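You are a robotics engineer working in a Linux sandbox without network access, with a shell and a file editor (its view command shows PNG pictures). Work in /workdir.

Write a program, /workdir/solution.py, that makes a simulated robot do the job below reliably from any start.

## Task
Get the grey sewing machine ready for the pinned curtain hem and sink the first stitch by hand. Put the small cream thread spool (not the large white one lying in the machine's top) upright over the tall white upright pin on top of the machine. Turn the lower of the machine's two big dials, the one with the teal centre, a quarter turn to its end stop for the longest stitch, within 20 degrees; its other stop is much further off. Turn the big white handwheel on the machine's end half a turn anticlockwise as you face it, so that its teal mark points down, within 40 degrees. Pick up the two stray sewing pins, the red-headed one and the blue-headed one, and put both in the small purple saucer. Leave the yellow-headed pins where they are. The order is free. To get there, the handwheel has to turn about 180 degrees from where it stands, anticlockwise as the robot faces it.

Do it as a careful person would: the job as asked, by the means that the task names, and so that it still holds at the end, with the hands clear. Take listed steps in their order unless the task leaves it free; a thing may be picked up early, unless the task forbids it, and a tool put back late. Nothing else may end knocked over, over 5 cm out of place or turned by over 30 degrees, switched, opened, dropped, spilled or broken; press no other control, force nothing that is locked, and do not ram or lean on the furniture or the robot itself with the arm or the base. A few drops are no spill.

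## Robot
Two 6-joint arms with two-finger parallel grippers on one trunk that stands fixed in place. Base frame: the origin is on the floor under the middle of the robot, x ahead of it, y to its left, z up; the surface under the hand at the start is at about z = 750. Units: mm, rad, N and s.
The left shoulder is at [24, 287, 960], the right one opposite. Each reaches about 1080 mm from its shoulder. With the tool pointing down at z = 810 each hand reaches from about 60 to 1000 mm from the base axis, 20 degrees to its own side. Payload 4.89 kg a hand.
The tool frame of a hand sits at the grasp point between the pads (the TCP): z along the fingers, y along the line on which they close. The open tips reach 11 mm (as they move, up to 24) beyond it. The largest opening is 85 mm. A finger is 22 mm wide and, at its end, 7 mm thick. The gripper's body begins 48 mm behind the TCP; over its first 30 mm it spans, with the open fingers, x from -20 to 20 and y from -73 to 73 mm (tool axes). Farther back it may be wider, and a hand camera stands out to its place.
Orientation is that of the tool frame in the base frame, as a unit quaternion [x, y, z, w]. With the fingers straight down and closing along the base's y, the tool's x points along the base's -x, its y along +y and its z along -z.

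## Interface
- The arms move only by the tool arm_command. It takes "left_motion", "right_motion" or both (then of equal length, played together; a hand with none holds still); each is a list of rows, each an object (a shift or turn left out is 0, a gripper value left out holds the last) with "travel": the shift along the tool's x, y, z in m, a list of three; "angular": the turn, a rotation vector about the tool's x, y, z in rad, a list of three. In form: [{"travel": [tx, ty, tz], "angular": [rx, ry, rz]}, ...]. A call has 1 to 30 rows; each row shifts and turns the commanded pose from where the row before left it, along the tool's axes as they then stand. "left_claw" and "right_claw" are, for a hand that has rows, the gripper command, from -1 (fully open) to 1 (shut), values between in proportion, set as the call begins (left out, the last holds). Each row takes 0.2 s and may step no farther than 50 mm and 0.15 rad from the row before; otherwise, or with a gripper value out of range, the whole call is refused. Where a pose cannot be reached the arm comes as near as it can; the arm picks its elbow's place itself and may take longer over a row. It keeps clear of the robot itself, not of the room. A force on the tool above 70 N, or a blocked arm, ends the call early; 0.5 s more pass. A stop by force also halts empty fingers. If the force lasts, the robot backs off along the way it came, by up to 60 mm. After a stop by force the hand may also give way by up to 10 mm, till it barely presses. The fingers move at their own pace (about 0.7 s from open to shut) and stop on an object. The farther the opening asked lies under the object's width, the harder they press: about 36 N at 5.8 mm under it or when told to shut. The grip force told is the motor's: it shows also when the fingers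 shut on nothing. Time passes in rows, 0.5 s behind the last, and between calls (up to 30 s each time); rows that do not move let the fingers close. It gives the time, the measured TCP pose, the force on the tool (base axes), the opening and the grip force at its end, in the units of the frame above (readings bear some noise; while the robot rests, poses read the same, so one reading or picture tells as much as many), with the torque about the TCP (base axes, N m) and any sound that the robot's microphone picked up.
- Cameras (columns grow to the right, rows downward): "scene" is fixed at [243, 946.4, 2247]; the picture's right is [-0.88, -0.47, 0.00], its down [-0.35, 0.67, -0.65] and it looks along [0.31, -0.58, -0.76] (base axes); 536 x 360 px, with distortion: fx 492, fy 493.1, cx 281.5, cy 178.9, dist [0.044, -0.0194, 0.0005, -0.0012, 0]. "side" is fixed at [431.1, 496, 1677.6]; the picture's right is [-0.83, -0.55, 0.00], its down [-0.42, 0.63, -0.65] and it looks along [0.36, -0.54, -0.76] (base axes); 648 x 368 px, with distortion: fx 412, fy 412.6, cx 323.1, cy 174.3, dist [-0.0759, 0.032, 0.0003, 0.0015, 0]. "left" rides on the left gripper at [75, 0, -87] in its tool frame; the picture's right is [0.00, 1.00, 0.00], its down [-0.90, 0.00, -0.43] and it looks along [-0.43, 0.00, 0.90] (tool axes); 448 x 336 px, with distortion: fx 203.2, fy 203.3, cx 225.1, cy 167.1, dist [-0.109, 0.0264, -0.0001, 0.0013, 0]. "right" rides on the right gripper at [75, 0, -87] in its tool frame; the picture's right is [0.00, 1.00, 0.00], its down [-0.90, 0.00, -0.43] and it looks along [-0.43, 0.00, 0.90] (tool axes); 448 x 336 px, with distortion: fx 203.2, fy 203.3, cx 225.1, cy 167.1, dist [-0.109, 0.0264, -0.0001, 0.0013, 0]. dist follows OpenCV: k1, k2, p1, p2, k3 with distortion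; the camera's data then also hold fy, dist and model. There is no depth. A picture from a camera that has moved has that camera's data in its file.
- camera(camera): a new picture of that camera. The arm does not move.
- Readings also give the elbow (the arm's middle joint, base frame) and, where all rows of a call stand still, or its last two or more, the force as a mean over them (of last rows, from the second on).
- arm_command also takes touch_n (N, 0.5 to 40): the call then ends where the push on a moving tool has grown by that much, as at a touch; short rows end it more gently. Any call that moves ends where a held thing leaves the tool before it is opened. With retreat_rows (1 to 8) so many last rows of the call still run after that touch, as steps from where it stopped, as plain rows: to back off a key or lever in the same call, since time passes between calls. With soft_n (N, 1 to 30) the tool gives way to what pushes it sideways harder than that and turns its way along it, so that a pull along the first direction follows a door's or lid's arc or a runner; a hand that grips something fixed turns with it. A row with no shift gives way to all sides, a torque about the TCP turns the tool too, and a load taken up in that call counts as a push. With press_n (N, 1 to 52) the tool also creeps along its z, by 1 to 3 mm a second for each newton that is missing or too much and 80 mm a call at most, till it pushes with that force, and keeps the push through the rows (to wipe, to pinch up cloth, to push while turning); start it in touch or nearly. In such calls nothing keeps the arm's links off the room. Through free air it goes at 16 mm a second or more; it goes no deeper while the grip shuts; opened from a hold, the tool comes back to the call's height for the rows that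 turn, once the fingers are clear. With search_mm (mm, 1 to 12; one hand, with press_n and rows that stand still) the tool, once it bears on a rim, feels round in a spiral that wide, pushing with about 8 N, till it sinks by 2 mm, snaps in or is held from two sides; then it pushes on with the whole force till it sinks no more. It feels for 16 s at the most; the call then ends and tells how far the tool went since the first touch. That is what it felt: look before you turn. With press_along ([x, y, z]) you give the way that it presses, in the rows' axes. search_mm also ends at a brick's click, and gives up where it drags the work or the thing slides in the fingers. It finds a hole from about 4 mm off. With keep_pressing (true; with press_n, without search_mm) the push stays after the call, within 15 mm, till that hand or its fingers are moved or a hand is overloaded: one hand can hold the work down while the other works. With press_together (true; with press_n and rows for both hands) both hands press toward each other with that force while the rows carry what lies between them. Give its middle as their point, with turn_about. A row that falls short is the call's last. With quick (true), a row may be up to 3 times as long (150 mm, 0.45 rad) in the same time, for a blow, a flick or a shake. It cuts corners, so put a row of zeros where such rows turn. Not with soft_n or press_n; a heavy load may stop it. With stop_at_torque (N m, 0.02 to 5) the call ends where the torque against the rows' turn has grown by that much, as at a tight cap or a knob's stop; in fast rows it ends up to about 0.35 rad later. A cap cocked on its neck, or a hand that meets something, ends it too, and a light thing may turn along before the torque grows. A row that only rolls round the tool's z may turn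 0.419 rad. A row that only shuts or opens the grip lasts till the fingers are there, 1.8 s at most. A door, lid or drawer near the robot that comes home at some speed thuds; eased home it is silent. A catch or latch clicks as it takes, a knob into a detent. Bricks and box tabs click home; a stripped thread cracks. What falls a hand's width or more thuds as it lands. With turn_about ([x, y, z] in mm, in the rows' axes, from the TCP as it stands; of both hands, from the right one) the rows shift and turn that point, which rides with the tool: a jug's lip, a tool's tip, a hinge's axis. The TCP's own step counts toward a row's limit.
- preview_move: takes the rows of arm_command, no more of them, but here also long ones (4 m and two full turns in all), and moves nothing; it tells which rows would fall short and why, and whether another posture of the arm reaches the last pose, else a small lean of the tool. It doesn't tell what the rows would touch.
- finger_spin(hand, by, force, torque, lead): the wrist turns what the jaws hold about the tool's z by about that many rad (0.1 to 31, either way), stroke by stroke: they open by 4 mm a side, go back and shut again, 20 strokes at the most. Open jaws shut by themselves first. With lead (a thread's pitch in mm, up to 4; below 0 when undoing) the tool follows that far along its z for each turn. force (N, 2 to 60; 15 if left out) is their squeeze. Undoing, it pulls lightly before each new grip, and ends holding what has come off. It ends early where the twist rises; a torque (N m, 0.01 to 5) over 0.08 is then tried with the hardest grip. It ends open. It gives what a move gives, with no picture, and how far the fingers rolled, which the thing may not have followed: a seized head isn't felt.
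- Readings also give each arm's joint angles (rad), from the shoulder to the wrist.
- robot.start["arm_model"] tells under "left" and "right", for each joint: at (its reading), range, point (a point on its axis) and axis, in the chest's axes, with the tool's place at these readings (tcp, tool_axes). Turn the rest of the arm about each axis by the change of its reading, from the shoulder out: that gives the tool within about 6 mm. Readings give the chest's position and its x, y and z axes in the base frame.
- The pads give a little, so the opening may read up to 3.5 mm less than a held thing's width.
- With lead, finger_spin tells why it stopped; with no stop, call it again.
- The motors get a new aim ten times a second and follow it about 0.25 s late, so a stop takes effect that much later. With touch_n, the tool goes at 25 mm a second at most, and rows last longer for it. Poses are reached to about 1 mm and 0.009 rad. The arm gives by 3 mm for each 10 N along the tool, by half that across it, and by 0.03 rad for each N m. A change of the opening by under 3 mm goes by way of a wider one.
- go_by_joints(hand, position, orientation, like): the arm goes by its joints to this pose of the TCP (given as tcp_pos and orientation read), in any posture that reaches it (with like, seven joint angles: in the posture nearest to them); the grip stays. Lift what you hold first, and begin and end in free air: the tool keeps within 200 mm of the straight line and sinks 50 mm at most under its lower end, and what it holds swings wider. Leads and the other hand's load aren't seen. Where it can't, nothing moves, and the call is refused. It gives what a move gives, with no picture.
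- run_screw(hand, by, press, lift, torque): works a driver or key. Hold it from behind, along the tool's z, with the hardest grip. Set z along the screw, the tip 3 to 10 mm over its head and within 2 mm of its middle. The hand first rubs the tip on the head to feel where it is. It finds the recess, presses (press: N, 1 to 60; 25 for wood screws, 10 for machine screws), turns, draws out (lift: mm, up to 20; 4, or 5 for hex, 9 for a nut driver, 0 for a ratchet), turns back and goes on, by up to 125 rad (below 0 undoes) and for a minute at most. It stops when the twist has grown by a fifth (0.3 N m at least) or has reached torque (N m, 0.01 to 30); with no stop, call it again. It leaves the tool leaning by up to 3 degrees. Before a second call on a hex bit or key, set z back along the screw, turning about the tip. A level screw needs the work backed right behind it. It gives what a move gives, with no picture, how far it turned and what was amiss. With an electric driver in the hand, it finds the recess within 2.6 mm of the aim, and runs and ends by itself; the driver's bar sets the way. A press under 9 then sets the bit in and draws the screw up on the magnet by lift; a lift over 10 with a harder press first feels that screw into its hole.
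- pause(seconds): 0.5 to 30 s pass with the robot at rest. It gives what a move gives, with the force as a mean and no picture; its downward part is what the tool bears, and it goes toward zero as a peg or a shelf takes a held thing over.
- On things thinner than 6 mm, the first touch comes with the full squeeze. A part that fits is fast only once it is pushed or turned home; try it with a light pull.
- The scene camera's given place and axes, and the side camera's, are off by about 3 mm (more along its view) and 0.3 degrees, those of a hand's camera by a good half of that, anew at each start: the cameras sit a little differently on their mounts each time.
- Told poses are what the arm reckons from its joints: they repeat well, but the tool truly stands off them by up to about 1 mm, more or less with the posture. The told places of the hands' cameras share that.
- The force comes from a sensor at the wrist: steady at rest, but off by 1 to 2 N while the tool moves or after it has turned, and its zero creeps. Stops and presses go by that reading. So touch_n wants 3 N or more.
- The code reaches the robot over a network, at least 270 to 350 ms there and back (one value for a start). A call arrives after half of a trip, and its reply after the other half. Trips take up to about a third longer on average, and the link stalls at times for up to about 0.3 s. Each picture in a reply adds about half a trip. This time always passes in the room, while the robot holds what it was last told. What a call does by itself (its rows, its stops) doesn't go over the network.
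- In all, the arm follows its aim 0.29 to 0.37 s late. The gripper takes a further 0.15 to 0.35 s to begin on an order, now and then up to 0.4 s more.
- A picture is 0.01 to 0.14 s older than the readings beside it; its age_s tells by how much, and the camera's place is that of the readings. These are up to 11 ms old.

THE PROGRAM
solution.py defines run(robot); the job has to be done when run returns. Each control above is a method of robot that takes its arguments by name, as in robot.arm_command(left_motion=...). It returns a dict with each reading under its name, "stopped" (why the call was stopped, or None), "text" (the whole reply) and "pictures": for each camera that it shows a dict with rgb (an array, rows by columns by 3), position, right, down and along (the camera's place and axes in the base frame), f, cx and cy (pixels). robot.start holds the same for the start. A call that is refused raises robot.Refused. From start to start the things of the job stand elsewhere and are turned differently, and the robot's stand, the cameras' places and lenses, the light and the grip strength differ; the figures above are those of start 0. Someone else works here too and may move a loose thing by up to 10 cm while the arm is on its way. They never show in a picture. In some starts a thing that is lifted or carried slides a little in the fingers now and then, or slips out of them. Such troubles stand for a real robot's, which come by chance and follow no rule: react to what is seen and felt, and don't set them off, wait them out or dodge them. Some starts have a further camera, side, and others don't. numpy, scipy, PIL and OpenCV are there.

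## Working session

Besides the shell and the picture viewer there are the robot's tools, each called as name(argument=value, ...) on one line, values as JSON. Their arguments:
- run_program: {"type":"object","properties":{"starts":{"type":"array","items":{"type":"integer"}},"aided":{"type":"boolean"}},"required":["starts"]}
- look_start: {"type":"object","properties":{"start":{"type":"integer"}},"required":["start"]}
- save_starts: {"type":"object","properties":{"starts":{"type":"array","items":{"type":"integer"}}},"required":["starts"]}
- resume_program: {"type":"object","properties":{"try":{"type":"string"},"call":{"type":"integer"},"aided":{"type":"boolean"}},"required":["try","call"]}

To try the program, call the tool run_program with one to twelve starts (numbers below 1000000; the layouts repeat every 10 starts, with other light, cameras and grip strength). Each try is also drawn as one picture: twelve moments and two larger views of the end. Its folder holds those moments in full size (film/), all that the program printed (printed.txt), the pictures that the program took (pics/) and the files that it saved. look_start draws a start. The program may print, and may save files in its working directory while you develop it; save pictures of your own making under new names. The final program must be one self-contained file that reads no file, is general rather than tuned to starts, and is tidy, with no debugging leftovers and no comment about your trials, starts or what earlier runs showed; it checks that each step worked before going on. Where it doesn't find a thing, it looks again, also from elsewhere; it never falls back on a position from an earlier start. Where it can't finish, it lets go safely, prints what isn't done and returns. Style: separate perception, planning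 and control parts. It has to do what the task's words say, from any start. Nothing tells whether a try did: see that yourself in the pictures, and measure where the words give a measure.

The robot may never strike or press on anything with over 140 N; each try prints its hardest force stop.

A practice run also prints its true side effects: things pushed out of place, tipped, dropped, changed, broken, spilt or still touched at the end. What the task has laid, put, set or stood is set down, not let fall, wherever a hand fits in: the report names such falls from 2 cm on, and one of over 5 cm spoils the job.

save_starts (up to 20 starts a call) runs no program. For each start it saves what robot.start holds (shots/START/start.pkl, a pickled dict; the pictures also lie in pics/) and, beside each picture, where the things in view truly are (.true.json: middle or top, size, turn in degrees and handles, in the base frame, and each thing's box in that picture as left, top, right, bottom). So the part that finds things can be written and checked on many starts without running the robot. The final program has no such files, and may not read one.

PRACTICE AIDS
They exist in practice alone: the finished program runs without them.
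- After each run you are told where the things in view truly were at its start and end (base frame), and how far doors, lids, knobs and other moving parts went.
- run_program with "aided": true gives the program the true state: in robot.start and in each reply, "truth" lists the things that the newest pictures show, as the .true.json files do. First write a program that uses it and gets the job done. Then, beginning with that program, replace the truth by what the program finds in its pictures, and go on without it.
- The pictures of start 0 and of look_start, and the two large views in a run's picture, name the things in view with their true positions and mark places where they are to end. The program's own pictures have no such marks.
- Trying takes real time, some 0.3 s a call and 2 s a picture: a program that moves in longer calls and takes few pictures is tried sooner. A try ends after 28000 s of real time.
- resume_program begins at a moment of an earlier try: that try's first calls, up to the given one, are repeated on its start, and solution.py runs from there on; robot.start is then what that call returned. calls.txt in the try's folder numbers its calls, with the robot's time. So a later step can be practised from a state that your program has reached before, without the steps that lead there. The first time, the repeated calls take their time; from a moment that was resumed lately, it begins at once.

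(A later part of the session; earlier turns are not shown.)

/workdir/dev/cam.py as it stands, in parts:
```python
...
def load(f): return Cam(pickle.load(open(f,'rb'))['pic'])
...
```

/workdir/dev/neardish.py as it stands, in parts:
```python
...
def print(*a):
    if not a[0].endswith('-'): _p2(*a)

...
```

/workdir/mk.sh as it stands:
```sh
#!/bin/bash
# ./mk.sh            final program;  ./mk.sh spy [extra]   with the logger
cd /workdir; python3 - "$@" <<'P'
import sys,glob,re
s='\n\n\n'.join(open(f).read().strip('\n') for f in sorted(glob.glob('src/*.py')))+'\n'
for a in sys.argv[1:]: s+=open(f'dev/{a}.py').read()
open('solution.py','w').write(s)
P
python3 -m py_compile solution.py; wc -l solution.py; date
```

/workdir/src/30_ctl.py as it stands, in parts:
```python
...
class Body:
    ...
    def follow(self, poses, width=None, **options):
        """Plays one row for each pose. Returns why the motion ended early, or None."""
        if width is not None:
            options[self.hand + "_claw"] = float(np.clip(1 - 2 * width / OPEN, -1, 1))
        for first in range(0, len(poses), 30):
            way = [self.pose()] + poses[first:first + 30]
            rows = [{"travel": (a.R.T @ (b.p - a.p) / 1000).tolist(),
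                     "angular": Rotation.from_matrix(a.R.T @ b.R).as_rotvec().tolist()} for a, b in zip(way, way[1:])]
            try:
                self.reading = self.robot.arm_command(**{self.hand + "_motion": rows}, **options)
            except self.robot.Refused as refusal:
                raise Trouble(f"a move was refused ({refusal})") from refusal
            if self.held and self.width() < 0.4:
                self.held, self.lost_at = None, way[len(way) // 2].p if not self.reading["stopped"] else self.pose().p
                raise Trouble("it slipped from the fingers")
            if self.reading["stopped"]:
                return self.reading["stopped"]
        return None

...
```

View /workdir/runs/025_start140/film.png

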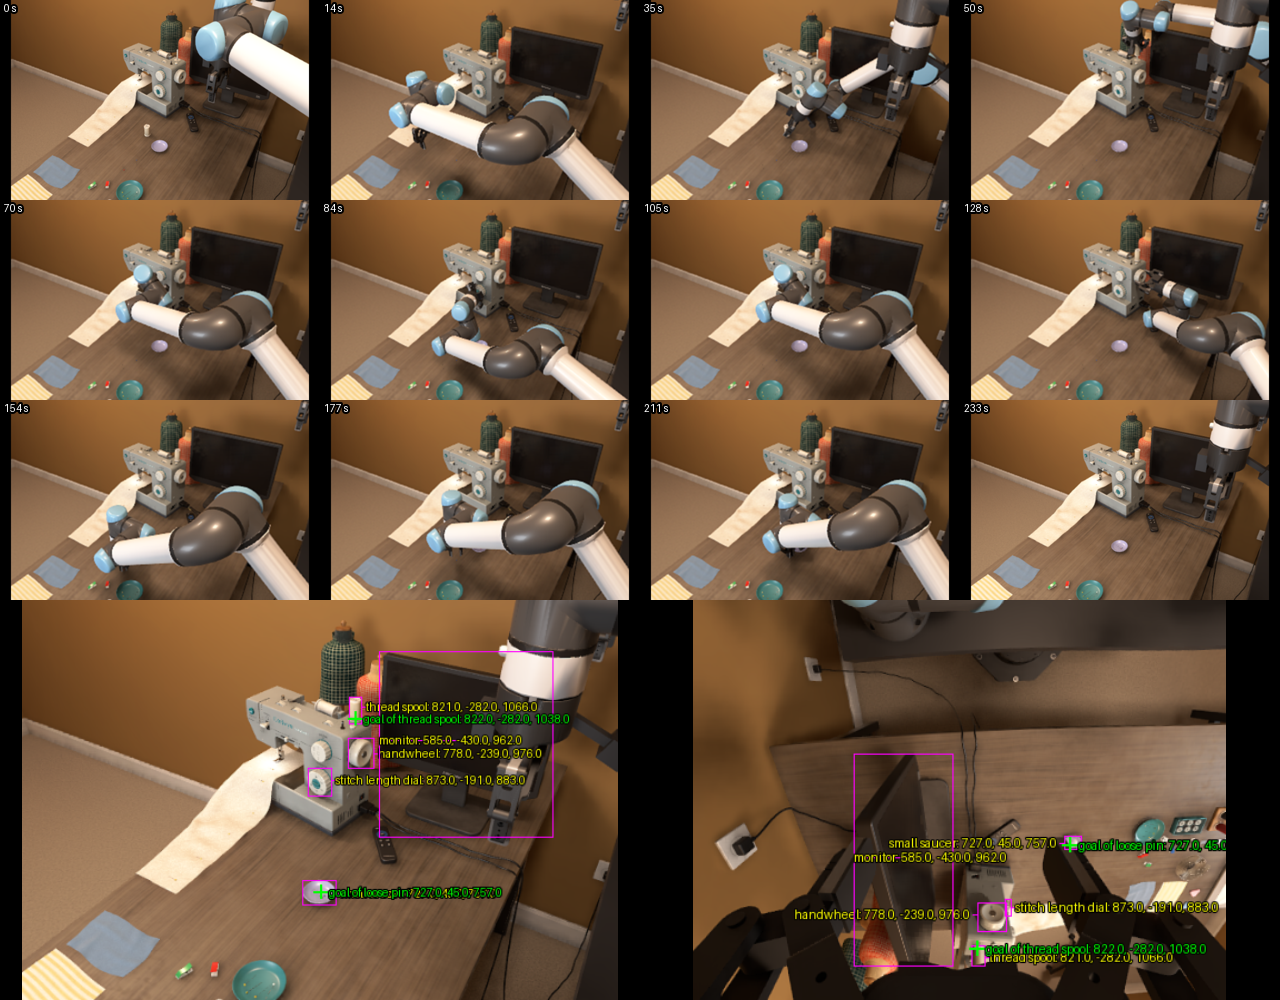

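run_program(starts=[148,149,150,151,152,153,154,155,156,157])

```text
start 148: the program ran to its end; ended at 220 s after 96 calls; force stops 0; side effects: none; picture: runs/026_start148/film.png
truly, at the start (base frame, mm): thread spool middle [831.0, -44.0, 778.0], turned -77.0 degrees; upright spool pin top [772.0, -332.0, 1038.0], turned 170.0 degrees; stitch length dial middle [823.0, -241.0, 883.0], turned to 150.0 degrees (shut 0.0, open 240.0); handwheel middle [728.0, -289.0, 976.0], turned to 0.0 degrees (shut 0.0, open 360.0); small saucer middle [745.0, 46.0, 757.0], turned -84.0 degrees
truly, at the end (base frame, mm): thread spool middle [771.0, -332.0, 1066.0], turned -123.0 degrees; upright spool pin top [772.0, -332.0, 1038.0], turned 170.0 degrees; stitch length dial middle [823.0, -241.0, 883.0], turned to 240.0 degrees (shut 0.0, open 240.0); handwheel middle [728.0, -289.0, 976.0], turned to 183.2 degrees (shut 0.0, open 360.0); loose pin middle [751.0, 49.0, 755.0], turned 164.0 degrees; small saucer middle [745.0, 46.0, 757.0], turned -84.0 degrees; loose pin middle [749.0, 41.0, 755.0], turned 165.0 degrees; monitor middle [535.0, -480.0, 962.0], turned 90.0 degrees
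truly, parts that move: stitch length dial turns from 0 (shut) to 240 (open) degrees: 150 at the start, 149.8 to 240 on the way, 240 at the end; handwheel turns from 0 (shut) to 360 (open) degrees: 0 at the start, 0 to 183.2 on the way, 183.2 at the end; stitch dial turns from 0 (shut) to 180 (open) degrees: 0 at the start, 0 to 0 on the way, 0 at the end; stitch width wheel turns from 0 (shut) to 100 (open) degrees: 50 at the start, 50 to 50 on the way, 50 at the end; needle position wheel turns from 0 (shut) to 100 (open) degrees: 50 at the start, 50 to 50 on the way, 50 at the end; thread tension wheel turns from 0 (shut) to 100 (open) degrees: 50 at the start, 50 to 50 on the way, 50 at the end; reverse lever slides from 0 (shut) to 13 (open) mm: -0 at the start, -0 to -0 on the way, -0 at the end; winder spindle turns from 0 (shut) to 360 (open) degrees: -0 at the start, -0 to -0 on the way, 0 at the end
Done: the spool on its pin
Done: the stitch length dial at its stop
Done: the handwheel's mark pointing down
Done: both stray pins in the saucer

start 149: the program ran to its end; ended at 218 s after 98 calls; force stops 0; side effects: none; picture: runs/026_start149/film.png
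truly, at the start (base frame, mm): thread spool middle [716.0, 179.0, 778.0], turned 138.0 degrees; upright spool pin top [822.0, -332.0, 1038.0], turned 170.0 degrees; stitch length dial middle [873.0, -241.0, 883.0], turned to 150.0 degrees (shut 0.0, open 240.0); handwheel middle [778.0, -289.0, 976.0], turned to 0.0 degrees (shut 0.0, open 360.0); small saucer middle [921.0, 132.0, 757.0], turned -158.0 degrees; monitor middle [585.0, -480.0, 962.0], turned 90.0 degrees; monitor power button middle [415.0, -445.0, 888.0], slid to -0.0 (shut 0.0, open 2.0)
truly, at the end (base frame, mm): thread spool middle [821.0, -332.0, 1066.0], turned 38.0 degrees; upright spool pin top [822.0, -332.0, 1038.0], turned 170.0 degrees; stitch length dial middle [873.0, -241.0, 883.0], turned to 240.0 degrees (shut 0.0, open 240.0); handwheel middle [778.0, -289.0, 976.0], turned to 187.0 degrees (shut 0.0, open 360.0); loose pin middle [925.0, 128.0, 755.0], turned 166.0 degrees; small saucer middle [921.0, 132.0, 757.0], turned -158.0 degrees; loose pin middle [928.0, 136.0, 755.0], turned 165.0 degrees
truly, parts that move: stitch length dial turns from 0 (shut) to 240 (open) degrees: 150 at the start, 150 to 240 on the way, 240 at the end; handwheel turns from 0 (shut) to 360 (open) degrees: 0 at the start, 0 to 187 on the way, 187 at the end; monitor power button slides from 0 (shut) to 2 (open) mm: -0 at the start, -0 to -0 on the way, -0 at the end; winder spindle turns from 0 (shut) to 360 (open) degrees: -0 at the start, -0 to -0 on the way, 0 at the end; stitch dial turns from 0 (shut) to 180 (open) degrees: 0 at the start, 0 to 0 on the way, 0 at the end; stitch width wheel turns from 0 (shut) to 100 (open) degrees: 50 at the start, 50 to 50 on the way, 50 at the end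; needle position wheel turns from 0 (shut) to 100 (open) degrees: 50 at the start, 50 to 50 on the way, 50 at the end; speed slider slides from 0 (shut) to 44 (open) mm: 22 at the start, 22 to 22 on the way, 22 at the end
Done: the spool on its pin
Done: the stitch length dial at its stop
Done: the handwheel's mark pointing down
Done: both stray pins in the saucer

start 150: the program ran to its end; ended at 230 s after 108 calls; force stops 0; side effects: none; picture: runs/026_start150/film.png
truly, at the start (base frame, mm): thread spool middle [826.0, 1.0, 778.0], turned 138.0 degrees; upright spool pin top [822.0, -282.0, 1038.0], turned 170.0 degrees; stitch length dial middle [873.0, -191.0, 883.0], turned to 150.0 degrees (shut 0.0, open 240.0); handwheel middle [778.0, -239.0, 976.0], turned to 0.0 degrees (shut 0.0, open 360.0); small saucer middle [727.0, 45.0, 757.0], turned 98.0 degrees
truly, at the end (base frame, mm): thread spool middle [821.0, -282.0, 1066.0], turned 44.0 degrees; upright spool pin top [822.0, -282.0, 1038.0], turned 170.0 degrees; stitch length dial middle [873.0, -191.0, 883.0], turned to 239.5 degrees (shut 0.0, open 240.0); handwheel middle [778.0, -239.0, 976.0], turned to 185.5 degrees (shut 0.0, open 360.0); loose pin middle [733.0, 48.0, 755.0], turned 164.0 degrees; small saucer middle [727.0, 45.0, 757.0], turned 98.0 degrees; loose pin middle [730.0, 40.0, 755.0], turned 166.0 degrees; monitor middle [585.0, -430.0, 962.0], turned 90.0 degrees; monitor power button middle [415.0, -395.0, 888.0], slid to -0.0 (shut 0.0, open 2.0)
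truly, parts that move: stitch length dial turns from 0 (shut) to 240 (open) degrees: 150 at the start, 150 to 239.7 on the way, 239.5 at the end; handwheel turns from 0 (shut) to 360 (open) degrees: 0 at the start, 0 to 185.5 on the way, 185.5 at the end; winder spindle turns from 0 (shut) to 360 (open) degrees: -0 at the start, -0 to -0 on the way, 0 at the end; stitch dial turns from 0 (shut) to 180 (open) degrees: 0 at the start, 0 to 0 on the way, 0 at the end; stitch width wheel turns from 0 (shut) to 100 (open) degrees: 50 at the start, 50 to 50 on the way, 50 at the end; power switch turns from -14 (shut) to 14 (open) degrees: 14 at the start, 14 to 14 on the way, 14 at the end; needle position wheel turns from 0 (shut) to 100 (open) degrees: 50 at the start, 50 to 50 on the way, 50 at the end; thread tension wheel turns from 0 (shut) to 100 (open) degrees: 50 at the start, 50 to 50 on the way, 50 at the end
Working on both stray pins in the saucer: it slipped from the fingers
Done: the spool on its pin
Done: the stitch length dial at its stop
Done: the handwheel's mark pointing down
Done: both stray pins in the saucer

start 151: the program ran to its end; ended at 376 s after 175 calls; force stops 0; side effects: none; picture: runs/026_start151/film.png
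truly, at the start (base frame, mm): thread spool middle [681.0, 14.0, 778.0], turned 91.0 degrees; upright spool pin top [722.0, -382.0, 1038.0], turned 170.0 degrees; stitch length dial middle [773.0, -291.0, 883.0], turned to 150.0 degrees (shut 0.0, open 240.0); handwheel middle [678.0, -339.0, 976.0], turned to 0.0 degrees (shut 0.0, open 360.0); small saucer middle [598.0, 104.0, 757.0], turned 163.0 degrees; winder spindle middle [729.0, -333.0, 1043.0], turned to -0.0 degrees (shut 0.0, open 360.0); monitor middle [485.0, -530.0, 962.0], turned 90.0 degrees
truly, at the end (base frame, mm): thread spool middle [722.0, -382.0, 1066.0], turned -10.0 degrees; upright spool pin top [722.0, -382.0, 1038.0], turned 170.0 degrees; stitch length dial middle [773.0, -291.0, 883.0], turned to 239.8 degrees (shut 0.0, open 240.0); handwheel middle [678.0, -339.0, 976.0], turned to 183.0 degrees (shut 0.0, open 360.0); loose pin middle [604.0, 109.0, 755.0], turned 166.0 degrees; small saucer middle [598.0, 104.0, 757.0], turned 163.0 degrees; loose pin middle [601.0, 99.0, 755.0], turned 164.0 degrees; monitor middle [485.0, -530.0, 962.0], turned 90.0 degrees
truly, parts that move: stitch length dial turns from 0 (shut) to 240 (open) degrees: 150 at the start, 150 to 239.9 on the way, 239.8 at the end; handwheel turns from 0 (shut) to 360 (open) degrees: 0 at the start, 0 to 183 on the way, 183 at the end; winder spindle turns from 0 (shut) to 360 (open) degrees: -0 at the start, -0 to -0 on the way, 0 at the end; stitch dial turns from 0 (shut) to 180 (open) degrees: 0 at the start, 0 to 0 on the way, 0 at the end; stitch width wheel turns from 0 (shut) to 100 (open) degrees: 50 at the start, 50 to 50 on the way, 50 at the end; needle position wheel turns from 0 (shut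) to 100 (open) degrees: 50 at the start, 50 to 50 on the way, 50 at the end; thread tension wheel turns from 0 (shut) to 100 (open) degrees: 50 at the start, 50 to 50 on the way, 50 at the end; remote button one slides from 0 (shut) to 2 (open) mm: -0 at the start, -0 to -0 on the way, -0 at the end
Working on the spool on its pin: the spool doesn't go over the pin
Working on the spool on its pin: the spool doesn't go over the pin
Done: the spool on its pin
Done: the stitch length dial at its stop
Done: the handwheel's mark pointing down
Done: both stray pins in the saucer

start 152: the program ran to its end; ended at 226 s after 100 calls; force stops 0; side effects: none; picture: runs/026_start152/film.png
truly, at the start (base frame, mm): thread spool middle [851.0, 134.0, 778.0], turned -130.0 degrees; upright spool pin top [772.0, -332.0, 1038.0], turned 170.0 degrees; stitch length dial middle [823.0, -241.0, 883.0], turned to 150.0 degrees (shut 0.0, open 240.0); handwheel middle [728.0, -289.0, 976.0], turned to 0.0 degrees (shut 0.0, open 360.0); small saucer middle [942.0, 225.0, 757.0], turned 69.0 degrees
truly, at the end (base frame, mm): thread spool middle [772.0, -332.0, 1066.0], turned 125.0 degrees; upright spool pin top [772.0, -332.0, 1038.0], turned 170.0 degrees; stitch length dial middle [823.0, -241.0, 883.0], turned to 239.2 degrees (shut 0.0, open 240.0); handwheel middle [728.0, -289.0, 976.0], turned to 181.2 degrees (shut 0.0, open 360.0); loose pin middle [947.0, 230.0, 755.0], turned -180.0 degrees; small saucer middle [942.0, 225.0, 757.0], turned 69.0 degrees; loose pin middle [948.0, 220.0, 755.0], turned -179.0 degrees; monitor middle [535.0, -480.0, 962.0], turned 90.0 degrees
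truly, parts that move: stitch length dial turns from 0 (shut) to 240 (open) degrees: 150 at the start, 150 to 239.3 on the way, 239.2 at the end; handwheel turns from 0 (shut) to 360 (open) degrees: 0 at the start, 0 to 181.2 on the way, 181.2 at the end; winder spindle turns from 0 (shut) to 360 (open) degrees: -0 at the start, -0 to -0 on the way, 0 at the end; stitch dial turns from 0 (shut) to 180 (open) degrees: 0 at the start, 0 to 0 on the way, 0 at the end; stitch width wheel turns from 0 (shut) to 100 (open) degrees: 50 at the start, 50 to 50 on the way, 50 at the end; power switch turns from -14 (shut) to 14 (open) degrees: 14 at the start, 14 to 14 on the way, 14 at the end; needle position wheel turns from 0 (shut) to 100 (open) degrees: 50 at the start, 50 to 50 on the way, 50 at the end; remote button one slides from 0 (shut) to 2 (open) mm: -0 at the start, -0 to -0 on the way, -0 at the end
Done: the spool on its pin
Done: the stitch length dial at its stop
Done: the handwheel's mark pointing down
Done: both stray pins in the saucer

start 153: the program ran to its end; ended at 202 s after 87 calls; force stops 0; side effects: none; picture: runs/026_start153/film.png
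truly, at the start (base frame, mm): thread spool middle [850.0, -10.0, 778.0], turned -89.0 degrees; upright spool pin top [822.0, -282.0, 1038.0], turned 170.0 degrees; stitch length dial middle [873.0, -191.0, 883.0], turned to 150.0 degrees (shut 0.0, open 240.0); handwheel middle [778.0, -239.0, 976.0], turned to 0.0 degrees (shut 0.0, open 360.0); small saucer middle [771.0, 67.0, 757.0], turned -150.0 degrees; monitor middle [585.0, -430.0, 962.0], turned 90.0 degrees; monitor power button middle [415.0, -395.0, 888.0], slid to -0.0 (shut 0.0, open 2.0)
truly, at the end (base frame, mm): thread spool middle [822.0, -282.0, 1066.0], turned -134.0 degrees; upright spool pin top [822.0, -282.0, 1038.0], turned 170.0 degrees; stitch length dial middle [873.0, -191.0, 883.0], turned to 238.6 degrees (shut 0.0, open 240.0); handwheel middle [778.0, -239.0, 976.0], turned to 183.7 degrees (shut 0.0, open 360.0); loose pin middle [776.0, 72.0, 755.0], turned 166.0 degrees; small saucer middle [771.0, 67.0, 757.0], turned -150.0 degrees; loose pin middle [778.0, 82.0, 755.0], turned 144.0 degrees; monitor middle [585.0, -430.0, 962.0], turned 90.0 degrees; monitor power button middle [415.0, -395.0, 888.0], slid to -0.0 (shut 0.0, open 2.0)
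truly, parts that move: stitch length dial turns from 0 (shut) to 240 (open) degrees: 150 at the start, 150 to 239 on the way, 238.6 at the end; handwheel turns from 0 (shut) to 360 (open) degrees: 0 at the start, 0 to 183.7 on the way, 183.7 at the end; monitor power button slides from 0 (shut) to 2 (open) mm: -0 at the start, -0 to -0 on the way, -0 at the end; winder spindle turns from 0 (shut) to 360 (open) degrees: -0 at the start, -0 to -0 on the way, 0 at the end; stitch dial turns from 0 (shut) to 180 (open) degrees: 0 at the start, 0 to 0 on the way, -0 at the end; stitch width wheel turns from 0 (shut) to 100 (open) degrees: 50 at the start, 50 to 50 on the way, 50 at the end; needle position wheel turns from 0 (shut) to 100 (open) degrees: 50 at the start, 50 to 50 on the way, 50 at the end; thread tension wheel turns from 0 (shut) to 100 (open) degrees: 50 at the start, 50 to 50 on the way, 50 at the end
Working on both stray pins in the saucer: it slipped from the fingers
Done: the spool on its pin
Done: the stitch length dial at its stop
Done: the handwheel's mark pointing down
Done: both stray pins in the saucer

start 154: the program ran to its end; ended at 213 s after 95 calls; force stops 0; side effects: none; picture: runs/026_start154/film.png
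truly, at the start (base frame, mm): thread spool middle [900.0, 200.0, 778.0], turned 48.0 degrees; upright spool pin top [822.0, -282.0, 1038.0], turned 170.0 degrees; stitch length dial middle [873.0, -191.0, 883.0], turned to 150.0 degrees (shut 0.0, open 240.0); handwheel middle [778.0, -239.0, 976.0], turned to 0.0 degrees (shut 0.0, open 360.0); small saucer middle [742.0, 144.0, 757.0], turned -125.0 degrees; monitor middle [585.0, -430.0, 962.0], turned 90.0 degrees; winder spindle middle [828.0, -234.0, 1043.0], turned to -0.0 degrees (shut 0.0, open 360.0); monitor power button middle [415.0, -395.0, 888.0], slid to -0.0 (shut 0.0, open 2.0); stitch width wheel middle [871.0, -236.0, 1022.0], turned to 50.0 degrees (shut 0.0, open 100.0); stitch dial middle [865.0, -190.0, 978.0], turned to 0.0 degrees (shut 0.0, open 180.0); large thread spool middle [912.0, -302.0, 1037.0], turned -100.0 degrees
truly, at the end (base frame, mm): thread spool middle [822.0, -282.0, 1066.0], turned -46.0 degrees; upright spool pin top [822.0, -282.0, 1038.0], turned 170.0 degrees; stitch length dial middle [873.0, -191.0, 883.0], turned to 239.6 degrees (shut 0.0, open 240.0); handwheel middle [778.0, -239.0, 976.0], turned to 183.1 degrees (shut 0.0, open 360.0); loose pin middle [746.0, 139.0, 755.0], turned 164.0 degrees; small saucer middle [742.0, 144.0, 757.0], turned -125.0 degrees; loose pin middle [748.0, 147.0, 755.0], turned 165.0 degrees; monitor middle [585.0, -430.0, 962.0], turned 90.0 degrees; monitor power button middle [415.0, -395.0, 888.0], slid to -0.0 (shut 0.0, open 2.0)
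truly, parts that move: stitch length dial turns from 0 (shut) to 240 (open) degrees: 150 at the start, 150 to 239.8 on the way, 239.6 at the end; handwheel turns from 0 (shut) to 360 (open) degrees: 0 at the start, 0 to 183.1 on the way, 183.1 at the end; winder spindle turns from 0 (shut) to 360 (open) degrees: -0 at the start, -0 to -0 on the way, -0 at the end; monitor power button slides from 0 (shut) to 2 (open) mm: -0 at the start, -0 to -0 on the way, -0 at the end; stitch width wheel turns from 0 (shut) to 100 (open) degrees: 50 at the start, 50 to 50 on the way, 50 at the end; stitch dial turns from 0 (shut) to 180 (open) degrees: 0 at the start, 0 to 0 on the way, 0 at the end; power switch turns from -14 (shut) to 14 (open) degrees: 14 at the start, 14 to 14 on the way, 14 at the end; needle position wheel turns from 0 (shut) to 100 (open) degrees: 50 at the start, 50 to 50 on the way, 50 at the end
Working on the spool on its pin: the spool is not seen where it was
Done: the spool on its pin
Done: the stitch length dial at its stop
Done: the handwheel's mark pointing down
Done: both stray pins in the saucer

start 155: the program ran to its end; ended at 248 s after 112 calls; force stops 0; side effects: none; picture: runs/026_start155/film.png
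truly, at the start (base frame, mm): thread spool middle [876.0, 120.0, 778.0], turned 111.0 degrees; upright spool pin top [822.0, -282.0, 1038.0], turned 170.0 degrees; stitch length dial middle [873.0, -191.0, 883.0], turned to 150.0 degrees (shut 0.0, open 240.0); handwheel middle [778.0, -239.0, 976.0], turned to 0.0 degrees (shut 0.0, open 360.0); small saucer middle [704.0, -24.0, 757.0], turned 172.0 degrees
truly, at the end (base frame, mm): thread spool middle [822.0, -283.0, 1066.0], turned 3.0 degrees; upright spool pin top [822.0, -282.0, 1038.0], turned 170.0 degrees; stitch length dial middle [873.0, -191.0, 883.0], turned to 239.9 degrees (shut 0.0, open 240.0); handwheel middle [778.0, -239.0, 976.0], turned to 186.7 degrees (shut 0.0, open 360.0); loose pin middle [696.0, -25.0, 755.0], turned -29.0 degrees; small saucer middle [704.0, -24.0, 757.0], turned 172.0 degrees; loose pin middle [711.0, -21.0, 755.0], turned 151.0 degrees; monitor middle [585.0, -430.0, 962.0], turned 90.0 degrees
truly, parts that move: stitch length dial turns from 0 (shut) to 240 (open) degrees: 150 at the start, 150 to 240 on the way, 239.9 at the end; handwheel turns from 0 (shut) to 360 (open) degrees: 0 at the start, 0 to 186.7 on the way, 186.7 at the end; stitch dial turns from 0 (shut) to 180 (open) degrees: 0 at the start, 0 to 0 on the way, 0 at the end; stitch width wheel turns from 0 (shut) to 100 (open) degrees: 50 at the start, 50 to 50 on the way, 50 at the end; needle position wheel turns from 0 (shut) to 100 (open) degrees: 50 at the start, 50 to 50 on the way, 50 at the end; thread tension wheel turns from 0 (shut) to 100 (open) degrees: 50 at the start, 50 to 50 on the way, 50 at the end; reverse lever slides from 0 (shut) to 13 (open) mm: -0 at the start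, -0 to -0 on the way, -0 at the end; winder spindle turns from 0 (shut) to 360 (open) degrees: -0 at the start, -0 to -0 on the way, 0 at the end
Working on both stray pins in the saucer: it slipped from the fingers
Done: the spool on its pin
Done: the stitch length dial at its stop
Done: the handwheel's mark pointing down
Done: both stray pins in the saucer

start 156: the program ran to its end; ended at 213 s after 92 calls; force stops 0; side effects: none; picture: runs/026_start156/film.png
truly, at the start (base frame, mm): thread spool middle [799.0, 120.0, 778.0], turned 153.0 degrees; upright spool pin top [822.0, -282.0, 1038.0], turned 170.0 degrees; stitch length dial middle [873.0, -191.0, 883.0], turned to 150.0 degrees (shut 0.0, open 240.0); handwheel middle [778.0, -239.0, 976.0], turned to 0.0 degrees (shut 0.0, open 360.0); small saucer middle [710.0, -33.0, 757.0], turned 14.0 degrees
truly, at the end (base frame, mm): thread spool middle [822.0, -283.0, 1066.0], turned 48.0 degrees; upright spool pin top [822.0, -282.0, 1038.0], turned 170.0 degrees; stitch length dial middle [873.0, -191.0, 883.0], turned to 238.3 degrees (shut 0.0, open 240.0); handwheel middle [778.0, -239.0, 976.0], turned to 183.2 degrees (shut 0.0, open 360.0); loose pin middle [712.0, -39.0, 755.0], turned 151.0 degrees; small saucer middle [710.0, -33.0, 757.0], turned 14.0 degrees; loose pin middle [716.0, -31.0, 755.0], turned 151.0 degrees; monitor middle [585.0, -430.0, 962.0], turned 90.0 degrees; monitor power button middle [415.0, -395.0, 888.0], slid to -0.0 (shut 0.0, open 2.0)
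truly, parts that move: stitch length dial turns from 0 (shut) to 240 (open) degrees: 150 at the start, 150 to 238.6 on the way, 238.3 at the end; handwheel turns from 0 (shut) to 360 (open) degrees: 0 at the start, 0 to 183.2 on the way, 183.2 at the end; monitor power button slides from 0 (shut) to 2 (open) mm: -0 at the start, -0 to -0 on the way, -0 at the end; stitch dial turns from 0 (shut) to 180 (open) degrees: 0 at the start, 0 to 0 on the way, 0 at the end; stitch width wheel turns from 0 (shut) to 100 (open) degrees: 50 at the start, 50 to 50 on the way, 50 at the end; needle position wheel turns from 0 (shut) to 100 (open) degrees: 50 at the start, 50 to 50 on the way, 50 at the end; thread tension wheel turns from 0 (shut) to 100 (open) degrees: 50 at the start, 50 to 50 on the way, 50 at the end; reverse lever slides from 0 (shut) to 13 (open) mm: -0 at the start, -0 to -0 on the way, -0 at the end
Done: the spool on its pin
Done: the stitch length dial at its stop
Done: the handwheel's mark pointing down
Done: both stray pins in the saucer

start 157: the program ran to its end; ended at 242 s after 100 calls; force stops 0; side effects: none; picture: runs/026_start157/film.png
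truly, at the start (base frame, mm): thread spool middle [859.0, 66.0, 778.0], turned -145.0 degrees; upright spool pin top [872.0, -282.0, 1038.0], turned 170.0 degrees; stitch length dial middle [923.0, -191.0, 883.0], turned to 150.0 degrees (shut 0.0, open 240.0); handwheel middle [828.0, -239.0, 976.0], turned to 0.0 degrees (shut 0.0, open 360.0); small saucer middle [948.0, 118.0, 757.0], turned 62.0 degrees
truly, at the end (base frame, mm): thread spool middle [871.0, -283.0, 1066.0], turned 127.0 degrees; upright spool pin top [872.0, -282.0, 1038.0], turned 170.0 degrees; stitch length dial middle [923.0, -191.0, 883.0], turned to 240.0 degrees (shut 0.0, open 240.0); handwheel middle [828.0, -239.0, 976.0], turned to 185.6 degrees (shut 0.0, open 360.0); loose pin middle [951.0, 114.0, 755.0], turned 166.0 degrees; small saucer middle [948.0, 118.0, 757.0], turned 62.0 degrees; loose pin middle [953.0, 122.0, 755.0], turned 166.0 degrees
truly, parts that move: stitch length dial turns from 0 (shut) to 240 (open) degrees: 150 at the start, 150 to 240 on the way, 240 at the end; handwheel turns from 0 (shut) to 360 (open) degrees: 0 at the start, 0 to 185.6 on the way, 185.6 at the end; stitch dial turns from 0 (shut) to 180 (open) degrees: 0 at the start, 0 to 0 on the way, 0 at the end; stitch width wheel turns from 0 (shut) to 100 (open) degrees: 50 at the start, 50 to 50 on the way, 50 at the end; needle position wheel turns from 0 (shut) to 100 (open) degrees: 50 at the start, 50 to 50 on the way, 50 at the end; thread tension wheel turns from 0 (shut) to 100 (open) degrees: 50 at the start, 50 to 50 on the way, 50 at the end; reverse lever slides from 0 (shut) to 13 (open) mm: -0 at the start, -0 to -0 on the way, -0 at the end; winder spindle turns from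 0 (shut) to 360 (open) degrees: -0 at the start, -0 to -0 on the way, 0 at the end
Done: the spool on its pin
Done: the stitch length dial at its stop
Done: the handwheel's mark pointing down
Done: both stray pins in the saucer
```

```bash
cd /workdir; cp solution.py tmp/final_026.py; cp -r src tmp/src_026; ./mk.sh spy only; cd tmp; python3 - <<'P'
import glob,json,numpy as np,cv2
ims=[]
for f in sorted(glob.glob('/workdir/runs/026_start151/pics/*_right.json')):
    d=json.load(open(f)); p=np.array(d['position'])
    if p[2]>1150 and p[0]>500:
        im=cv2.imread(f[:-4]+'png'); cv2.putText(im,f[-14:-11]+str(p.round(1)),(2,14),0,.5,(0,0,255),1); ims.append(im); print(f[-14:-11],p.round(1))
ims=[ims[i] for i in (0,1,len(ims)//2,-2)]
cv2.imwrite('z.png',np.vstack([np.hstack(ims[:2]),np.hstack(ims[2:])]))
P
```

```text
1791 solution.py
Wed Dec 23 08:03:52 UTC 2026
027 [ 683.5 -276.  1187.7]
037 [ 683.9 -274.  1184.6]
047 [ 683.6 -274.2 1185.3]
079 [ 684.5 -274.7 1188.3]
088 [ 693.5 -270.8 1185.8]
098 [ 682.8 -274.7 1188.2]
127 [ 683.7 -274.7 1187.9]
134 [ 684.1 -235.5 1168.7]
```

View /workdir/tmp/z.png

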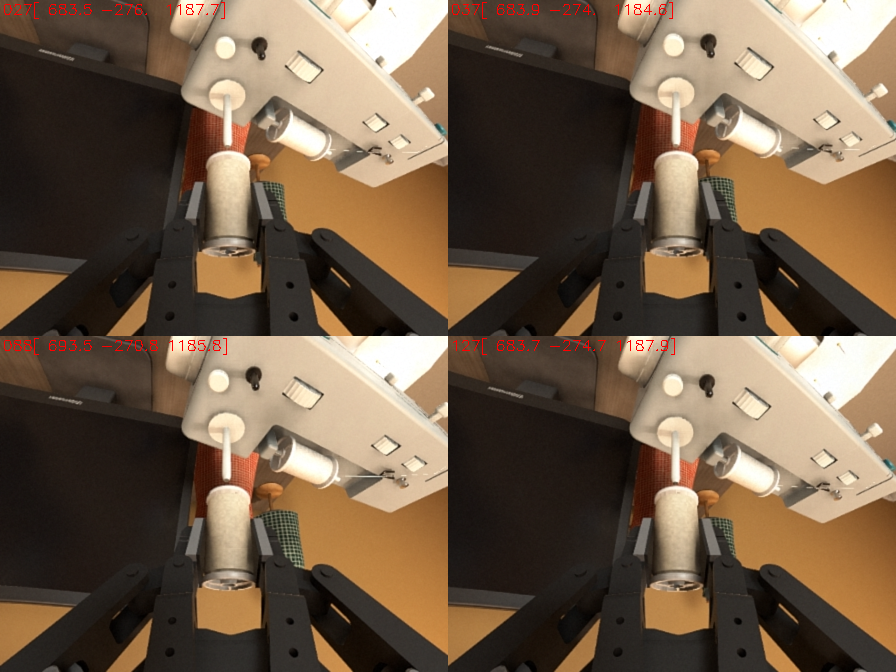

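run_program(starts=[151], aided=true)

```text
start 151: the program ran to its end; ended at 71 s after 27 calls; force stops 0; side effects: none; picture: runs/027_start151/film.png
truly, at the start (base frame, mm): thread spool middle [681.0, 14.0, 778.0], turned 91.0 degrees; upright spool pin top [722.0, -382.0, 1038.0], turned 170.0 degrees; stitch length dial middle [773.0, -291.0, 883.0], turned to 150.0 degrees (shut 0.0, open 240.0); handwheel middle [678.0, -339.0, 976.0], turned to 0.0 degrees (shut 0.0, open 360.0); small saucer middle [598.0, 104.0, 757.0], turned 163.0 degrees; winder spindle middle [729.0, -333.0, 1043.0], turned to -0.0 degrees (shut 0.0, open 360.0); monitor middle [485.0, -530.0, 962.0], turned 90.0 degrees
truly, at the end (base frame, mm): thread spool middle [722.0, -382.0, 1066.0], turned -10.0 degrees; upright spool pin top [722.0, -382.0, 1038.0], turned 170.0 degrees; stitch length dial middle [773.0, -291.0, 883.0], turned to 150.0 degrees (shut 0.0, open 240.0); handwheel middle [678.0, -339.0, 976.0], turned to -0.0 degrees (shut 0.0, open 360.0); loose pin middle [804.0, 153.0, 751.0], turned -140.0 degrees; small saucer middle [598.0, 104.0, 757.0], turned 163.0 degrees; loose pin middle [705.0, 104.0, 751.0], turned 24.0 degrees; monitor middle [485.0, -530.0, 962.0], turned 90.0 degrees
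truly, parts that move: stitch length dial turns from 0 (shut) to 240 (open) degrees: 150 at the start, 150 to 150 on the way, 150 at the end; handwheel turns from 0 (shut) to 360 (open) degrees: 0 at the start, 0 to 0 on the way, -0 at the end; winder spindle turns from 0 (shut) to 360 (open) degrees: -0 at the start, -0 to -0 on the way, 0 at the end; stitch dial turns from 0 (shut) to 180 (open) degrees: 0 at the start, 0 to 0 on the way, 0 at the end; stitch width wheel turns from 0 (shut) to 100 (open) degrees: 50 at the start, 50 to 50 on the way, 50 at the end; needle position wheel turns from 0 (shut) to 100 (open) degrees: 50 at the start, 50 to 50 on the way, 50 at the end; thread tension wheel turns from 0 (shut) to 100 (open) degrees: 50 at the start, 50 to 50 on the way, 50 at the end; remote button one slides from 0 (shut) to 2 (open) mm: -0 at the start, -0 to -0 on the way, -0 at the end
Done: the spool on its pin
Not done: the stitch length dial at its stop, since skipped in practice
Not done: the handwheel's mark pointing down, since skipped in practice
Not done: both stray pins in the saucer, since skipped in practice
```

```bash
cd /workdir; sed -n 14,42p runs/026_start151/calls.txt | tr '\n' ';' | sed 's/arm_command/a/g'; echo; grep -A14 "hover.go" runs/027_start151/log.txt | cut -c1-190; cat dev/resume.py; grep -c "press_down" runs/02[24]_*/log.txt | grep -v ":0"; cat runs/026_start151/pics/027_right.json | tr -d ' \n' | cut -c1-500
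```

```text
14 32.1 s camera;15 36.2 s a;16 38.2 s a;17 40.0 s a;18 45.1 s a;19 46.5 s a;20 46.8 s camera;21 48.5 s a;22 50.5 s a;23 52.1 s a;24 53.7 s a;25 55.2 s a;26 57.4 s a;27 58.7 s a;28 59.0 s camera;29 60.7 s a;30 63.1 s a;31 64.7 s a;32 66.2 s a;33 67.8 s a;34 70.0 s a;35 71.2 s a;36 71.5 s camera;37 73.3 s a;38 75.7 s a;39 77.3 s a;40 78.9 s a;41 80.5 s a;42 82.7 s a;
18 44.3 thread_on.hover.go R 20  [715.9, -366.5, 1171.6] F [-1.0, -0.3, 0.2] T [0.12, -0.13, 0.03] w 28.9 41.0  
19 45.7 thread_on.hover.line R 2  [722.3, -378.0, 1151.3] F [-0.2, -0.2, 0.3] T [0.1, -0.03, -0.01] w 28.9 40.4  
# thread_on.hover 20 [('spool', [724.0, -384.0, 1139.0], 0.0, 0), ('aucer', [598.0, 104.0, 757.0], 163.0, 0)]
     refit_machine  M(692.4 -339.5 749.9 -0.182)
     find_held_spool  [[0.65, 0.0, 14.53], [-0.52, 0.0, -0.85]]
21 47.9 thread_on.line R 2  [721.3, -373.5, 1142.3] F [-0.1, 0.3, 0.8] T [0.07, -0.03, -0.03] w 28.9 40.8  
22 49.8 thread_on.feel R 17 {'touch_n': 4} [720.8, -374.5, 1130.5] F [-1.0, -0.5, -1.2] T [-0.08, -0.05, 0.04] w 28.9 41.1 STOP 5 (right hand): the force on the tool changed by as much as wa
23 62.8 thread_on.press_down R 3 {'press_n': 6, 'search_mm': 5} [721.0, -375.4, 1078.7] F [-0.8, -6.4, 2.4] T [0.14, -0.04, 0.03] w 28.9 40.6  
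24 64.8 thread_on.let_go.grip R 1 {'claw': -0.18} [721.0, -375.6, 1078.6] F [-0.3, -0.3, 0.5] T [0.09, -0.02, 0.02] w 50.4 0.0  
25 66.5 thread_on.let_go.line R 4  [715.6, -338.0, 1132.9] F [-0.8, -0.5, -1.0] T [0.0, -0.1, 0.07] w 50.4 0.1  
#  26 [('spool', [722.0, -382.0, 1066.0], -10.0, 0), ('aucer', [598.0, 104.0, 757.0], 163.0, 0)]
     spool_on_post  True
27 70.8 park R 14 {'claw': -1.0} [310.3, -298.5, 1311.8] F [-0.5, 1.5, -0.6] T [-0.22, -0.08, 0.03] w 85.2 0.0  
PRINT Done: the spool on its pin
PRINT Not done: the stitch length dial at its stop, since skipped in practice

# practice only: fills in what a resumed start lacks
_run2=run
def run(robot):
    log('KEYS',list(robot.start),list(robot.start.get('pictures',{})))
    robot.start.setdefault('arm_model',{'left': {'point': [[60.0, 420.0, 0.0], [-6.0, 298.8, 0.0], [-6.0, 298.8, 0.0], [35.9, 425.2, 424.3], [348.9, 254.7, 587.5], [288.1, 143.2, 587.5], [376.0, 95.3, 487.6]], 'range': [[-2.96706, 2.96706], [-1.65806, 1.95477], [0.0, 0.0], [0.03491, 2.86234], [-1.15192, 4.76475], [-2.96706, 2.96706], [-3.05433, 3.05433]]}, 'right': {'point': [[60.0, -420.0, 0.0], [23.5, -286.9, 0.0], [23.5, -286.9, 0.0], [-69.8, -448.3, 403.8], [265.3, -356.4, 585.2], [231.7, -234.0, 585.2], [328.1, -207.4, 485.3]], 'range': [[-2.96706, 2.96706], [-1.65806, 1.95477], [0.0, 0.0], [0.03491, 2.86234], [-1.15192, 4.76475], [-2.96706, 2.96706], [-3.05433, 3.05433]]}})
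    if 'scene' not in robot.start.get('pictures',{}): robot.start['pictures']=robot.camera(camera='scene')['pictures']
    _run2(robot)
runs/022_start124/log.txt:3
runs/022_start125/log.txt:3
runs/022_start126/log.txt:3
runs/022_start134/log.txt:4
runs/024_start40/log.txt:3
runs/024_start41/log.txt:2
runs/024_start43/log.txt:6
runs/024_start45/log.txt:3
runs/024_start46/log.txt:2
runs/024_start48/log.txt:1
{"position":[683.5,-276.0,1187.7],"right":[0.9382,0.3462,0.0031],"down":[0.1946,-0.5348,0.8223],"along":[0.2864,-0.7709,-0.5691],"f":203.2,"cx":225.1,"cy":167.1,"fy":203.3,"dist":[-0.109,0.0264,-0.0001,0.0013,0],"model":"radial","age_s":0.018}
```

```bash
cd /workdir && ./mk.sh && cmp solution.py tmp/final_026.py && echo same; grep -n "def thread_on" -A75 src/40_job.py
```

```text
1747 solution.py
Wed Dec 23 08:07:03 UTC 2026
same
126:    def thread_on(self):
127-        """Lowers the spool over the post, feeling for the bore where it catches, and lets go."""
128-        body = self.body
129-        for search in (5, 8, 10):
130-            above, down, withdrawn = self.hover()
131-            body.line(shifted(above, -8 * Z), 50)
132-            body.feel(shifted(down, -3 * Z), 4, 20)
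133-            if body.pose().p[2] > down.p[2] + 48:
134-                body.press_down(6, search_mm=search)
135-            for _ in range(3):
136-                if 4 < body.pose().p[2] - down.p[2] <= 48:
137-                    body.press_down(6, soft_n=2)
138-            if body.pose().p[2] < down.p[2] + 18:
139-                self.bench.spool_placed = True
140-                return body.let_go(50, withdrawn)
141-            body.line(shifted(body.pose(), (above.p[2] - body.pose().p[2]) * Z), 40)
142-        raise Trouble("the spool doesn't go over the pin")
143-
144-    def put_down(self):
145-        """Sets the held spool down on a free part of the table."""
146-        bench, body = self.bench, self.body
147-        for goal in resting_places(bench.machine, bench.loose_balls()):
148-            setting = self.setting(body.hand, body.held, goal)
149-            if setting:
150-                near, above, down, withdrawn = setting.poses
151-                bench.go(near)
152-                body.line(above)
153-                body.feel(shifted(down, -12 * Z), 4, 15)
154-                bench.seen["spool"] = goal
155-                return body.let_go(70, withdrawn)
156-        raise Trouble("there is no place to set the spool down")
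157-
158-
159-class KnobStep(Step):
160-    """Turns a knob by its rim, stroke by stroke, until a picture shows it at the wanted angle."""
161-
162-    def turn_by(self, name, face, outward, depth, angle, stop_torque):
163-        """Turns clockwise by angle, or up to a stop."""
164-        bench, body = self.bench, self.body
165-        for hand in HANDS:
166-            plan = plan_strokes(bench.room(hand, name), face, outward, depth, angle)
167-            if plan:
168-                break
169-        else:
170-            raise Trouble(f"the {name} is out of reach")
171-        tilt, first, stroke = plan
172-        clocks = np.linspace(first, first + stroke, 2 + int(abs(stroke) / self.row_angle))
173-        grips = [knob_grip(face, outward, tilt, clock, depth) for clock in clocks]
174-        bench.use(hand)
175-        bench.go(shifted(grips[0], 30 * outward), 80)
176-        try:
177-            if body.feel(grips[0], 8):
178-                raise Trouble(f"the fingers met the {name} before they were around it")
179-            for number in range(round(angle / stroke)):
180-                if number:
181-                    body.grip(78)
182-                    body.move(grips[::2][::-1])
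183-                if abs(body.grip(0) - 2 * DIAL_RADIUS) > 5:
184-                    raise Trouble(f"the fingers missed the {name}")
185-                if body.follow(grips[1:], stop_at_torque=stop_torque):
186-                    break
187-        finally:
188-            body.let_go(80, shifted(body.pose(), 30 * outward))
189-
190-
191-class DialStep(KnobStep):
192-    """The longest stitch is set when the dial's last numeral stands at the top; it gets there clockwise."""
193-    goal, row_angle = "the stitch length dial at its stop", 2 * DEG
194-
195-    def read(self):
196-        """The machine's place as the dial shows it, and how far the dial has still to turn."""
197-        for azimuth, dip in ((-60, 20), (-75, 32), (-50, 10)):
198-            view = self.bench.see_machine(DIAL_FACE, azimuth, dip, 190)
199-            machine = refit_machine(view, dial_edges, self.bench.machine)
200-            clock = read_dial(view, machine)
201-            if clock is not None:
```

```bash
cd /workdir && ls runs/026_start151 | head; sed -n 18,60p runs/026_start151/calls.txt | cut -c1-220; cat runs/026_start151/printed.txt | head -20; sed -n 60,126p src/40_job.py
```

```text
calls.txt
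film
film.png
pics
printed.txt
solution.py
18 45.1 s arm_command
19 46.5 s arm_command
20 46.8 s camera
21 48.5 s arm_command
22 50.5 s arm_command
23 52.1 s arm_command
24 53.7 s arm_command
25 55.2 s arm_command
26 57.4 s arm_command
27 58.7 s arm_command
28 59.0 s camera
29 60.7 s arm_command
30 63.1 s arm_command
31 64.7 s arm_command
32 66.2 s arm_command
33 67.8 s arm_command
34 70.0 s arm_command
35 71.2 s arm_command
36 71.5 s camera
37 73.3 s arm_command
38 75.7 s arm_command
39 77.3 s arm_command
40 78.9 s arm_command
41 80.5 s arm_command
42 82.7 s arm_command
43 88.7 s arm_command
44 90.1 s arm_command
45 92.9 s arm_command
46 94.6 s arm_command
47 96.4 s arm_command
48 100.2 s arm_command
49 100.5 s camera
50 104.5 s arm_command
51 104.8 s camera
52 105.3 s camera
53 108.0 s arm_command
54 108.3 s camera
55 112.5 s arm_command
56 114.6 s arm_command
57 116.4 s arm_command
58 121.6 s arm_command
59 122.9 s arm_command
60 123.2 s camera
Working on the spool on its pin: the spool doesn't go over the pin
Working on the spool on its pin: the spool doesn't go over the pin
Done: the spool on its pin
Done: the stitch length dial at its stop
Done: the handwheel's mark pointing down
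Done: both stray pins in the saucer
            self.put_down()
        raise Trouble("the spool offers no hold that suits the pin")

    def tell_ends(self, spool):
        """Finds out which end is the top, unless the spool still stands as it was put out."""
        if stands(spool) and not self.handled:
            return spool
        if not stands(spool):
            with suppress(OutOfReach):
                return right_way_round(self.bench.see(end_views(spool)), spool)
        return right_way_round(self.body.look(), spool)

    def setting(self, hand, held, goal):
        """How that hand can set the spool down as goal, or None."""
        high = goal.centre[2] > TABLE + SPOOL_HEIGHT
        room = self.bench.room(hand, "post" if high else "spool")
        return room.choose(spool_settings(held, goal, 72 if high else 20), *((50, 2) if high else (70, 0)))

    def plan_grip(self, spool):
        """The best hold, the poses that lead to it, and whether it serves for the post or only for a resting place."""
        bench, seated = self.bench, seated_spool(self.bench.machine)
        goals = [seated] + resting_places(bench.machine, bench.loose_balls("spool"))
        for crowding in (3, math.inf):
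            holds = [(held, avoiding(untried(options, self.missed), bench.clutter, 70, crowding))
                     for held, options in spool_holds(spool)]
            for goal, (held, options), hand in itertools.product(goals, holds, reversed(HANDS)):
                if goal is seated and not suits_post(held):
                    continue
                grip = bench.room(hand, "spool").choose(options, 70)
                if grip and self.setting(hand, held, goal):
                    bench.use(hand)
                    return held, grip.poses, goal is seated
        raise OutOfReach("the spool is out of reach")

    def take(self, spool):
        """Picks the spool up. Returns whether it can go straight to the post."""
        bench, body = self.bench, self.body
        held, (above, grip, lifted), direct = self.plan_grip(spool)
        bench.go(above, 70)
        shift = bench.last_look("spool", 8)
        self.handled = True
        if body.feel(shifted(grip, shift), 6) or not -4 < body.grip(0) - girth(held) < 8:
            self.missed.append(grip)
            body.let_go(70, above)
            raise Trouble("the fingers missed the spool")
        body.held = Spool(in_hand(body.pose(), bench.seen.pop("spool")).centre * (X + Z), held.axis)
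        body.line(shifted(lifted, shift), 70)
        return direct

    def hover(self):
        """Brings the spool upright over the post, going by a picture of both. Returns (above, down, withdrawn)."""
        bench, body, machine = self.bench, self.body, self.bench.machine
        for look in range(4):
            settings = spool_settings(body.held, seated_spool(machine), 72)
            near, above, down, withdrawn = bench.choose(settings, 50, touching="post")
            off = np.linalg.norm(above.p - body.pose().p)
            if look and off < 6:
                return above, down, withdrawn
            if off > 30:
                bench.go(near)
            body.line(above)
            view = body.look()
            machine = refit_machine(view, seat_edges, machine)
            body.held = find_held_spool(view, body.pose(), body.held) or body.held
        raise Trouble("the spool keeps shifting in the fingers")

    def thread_on(self):
```

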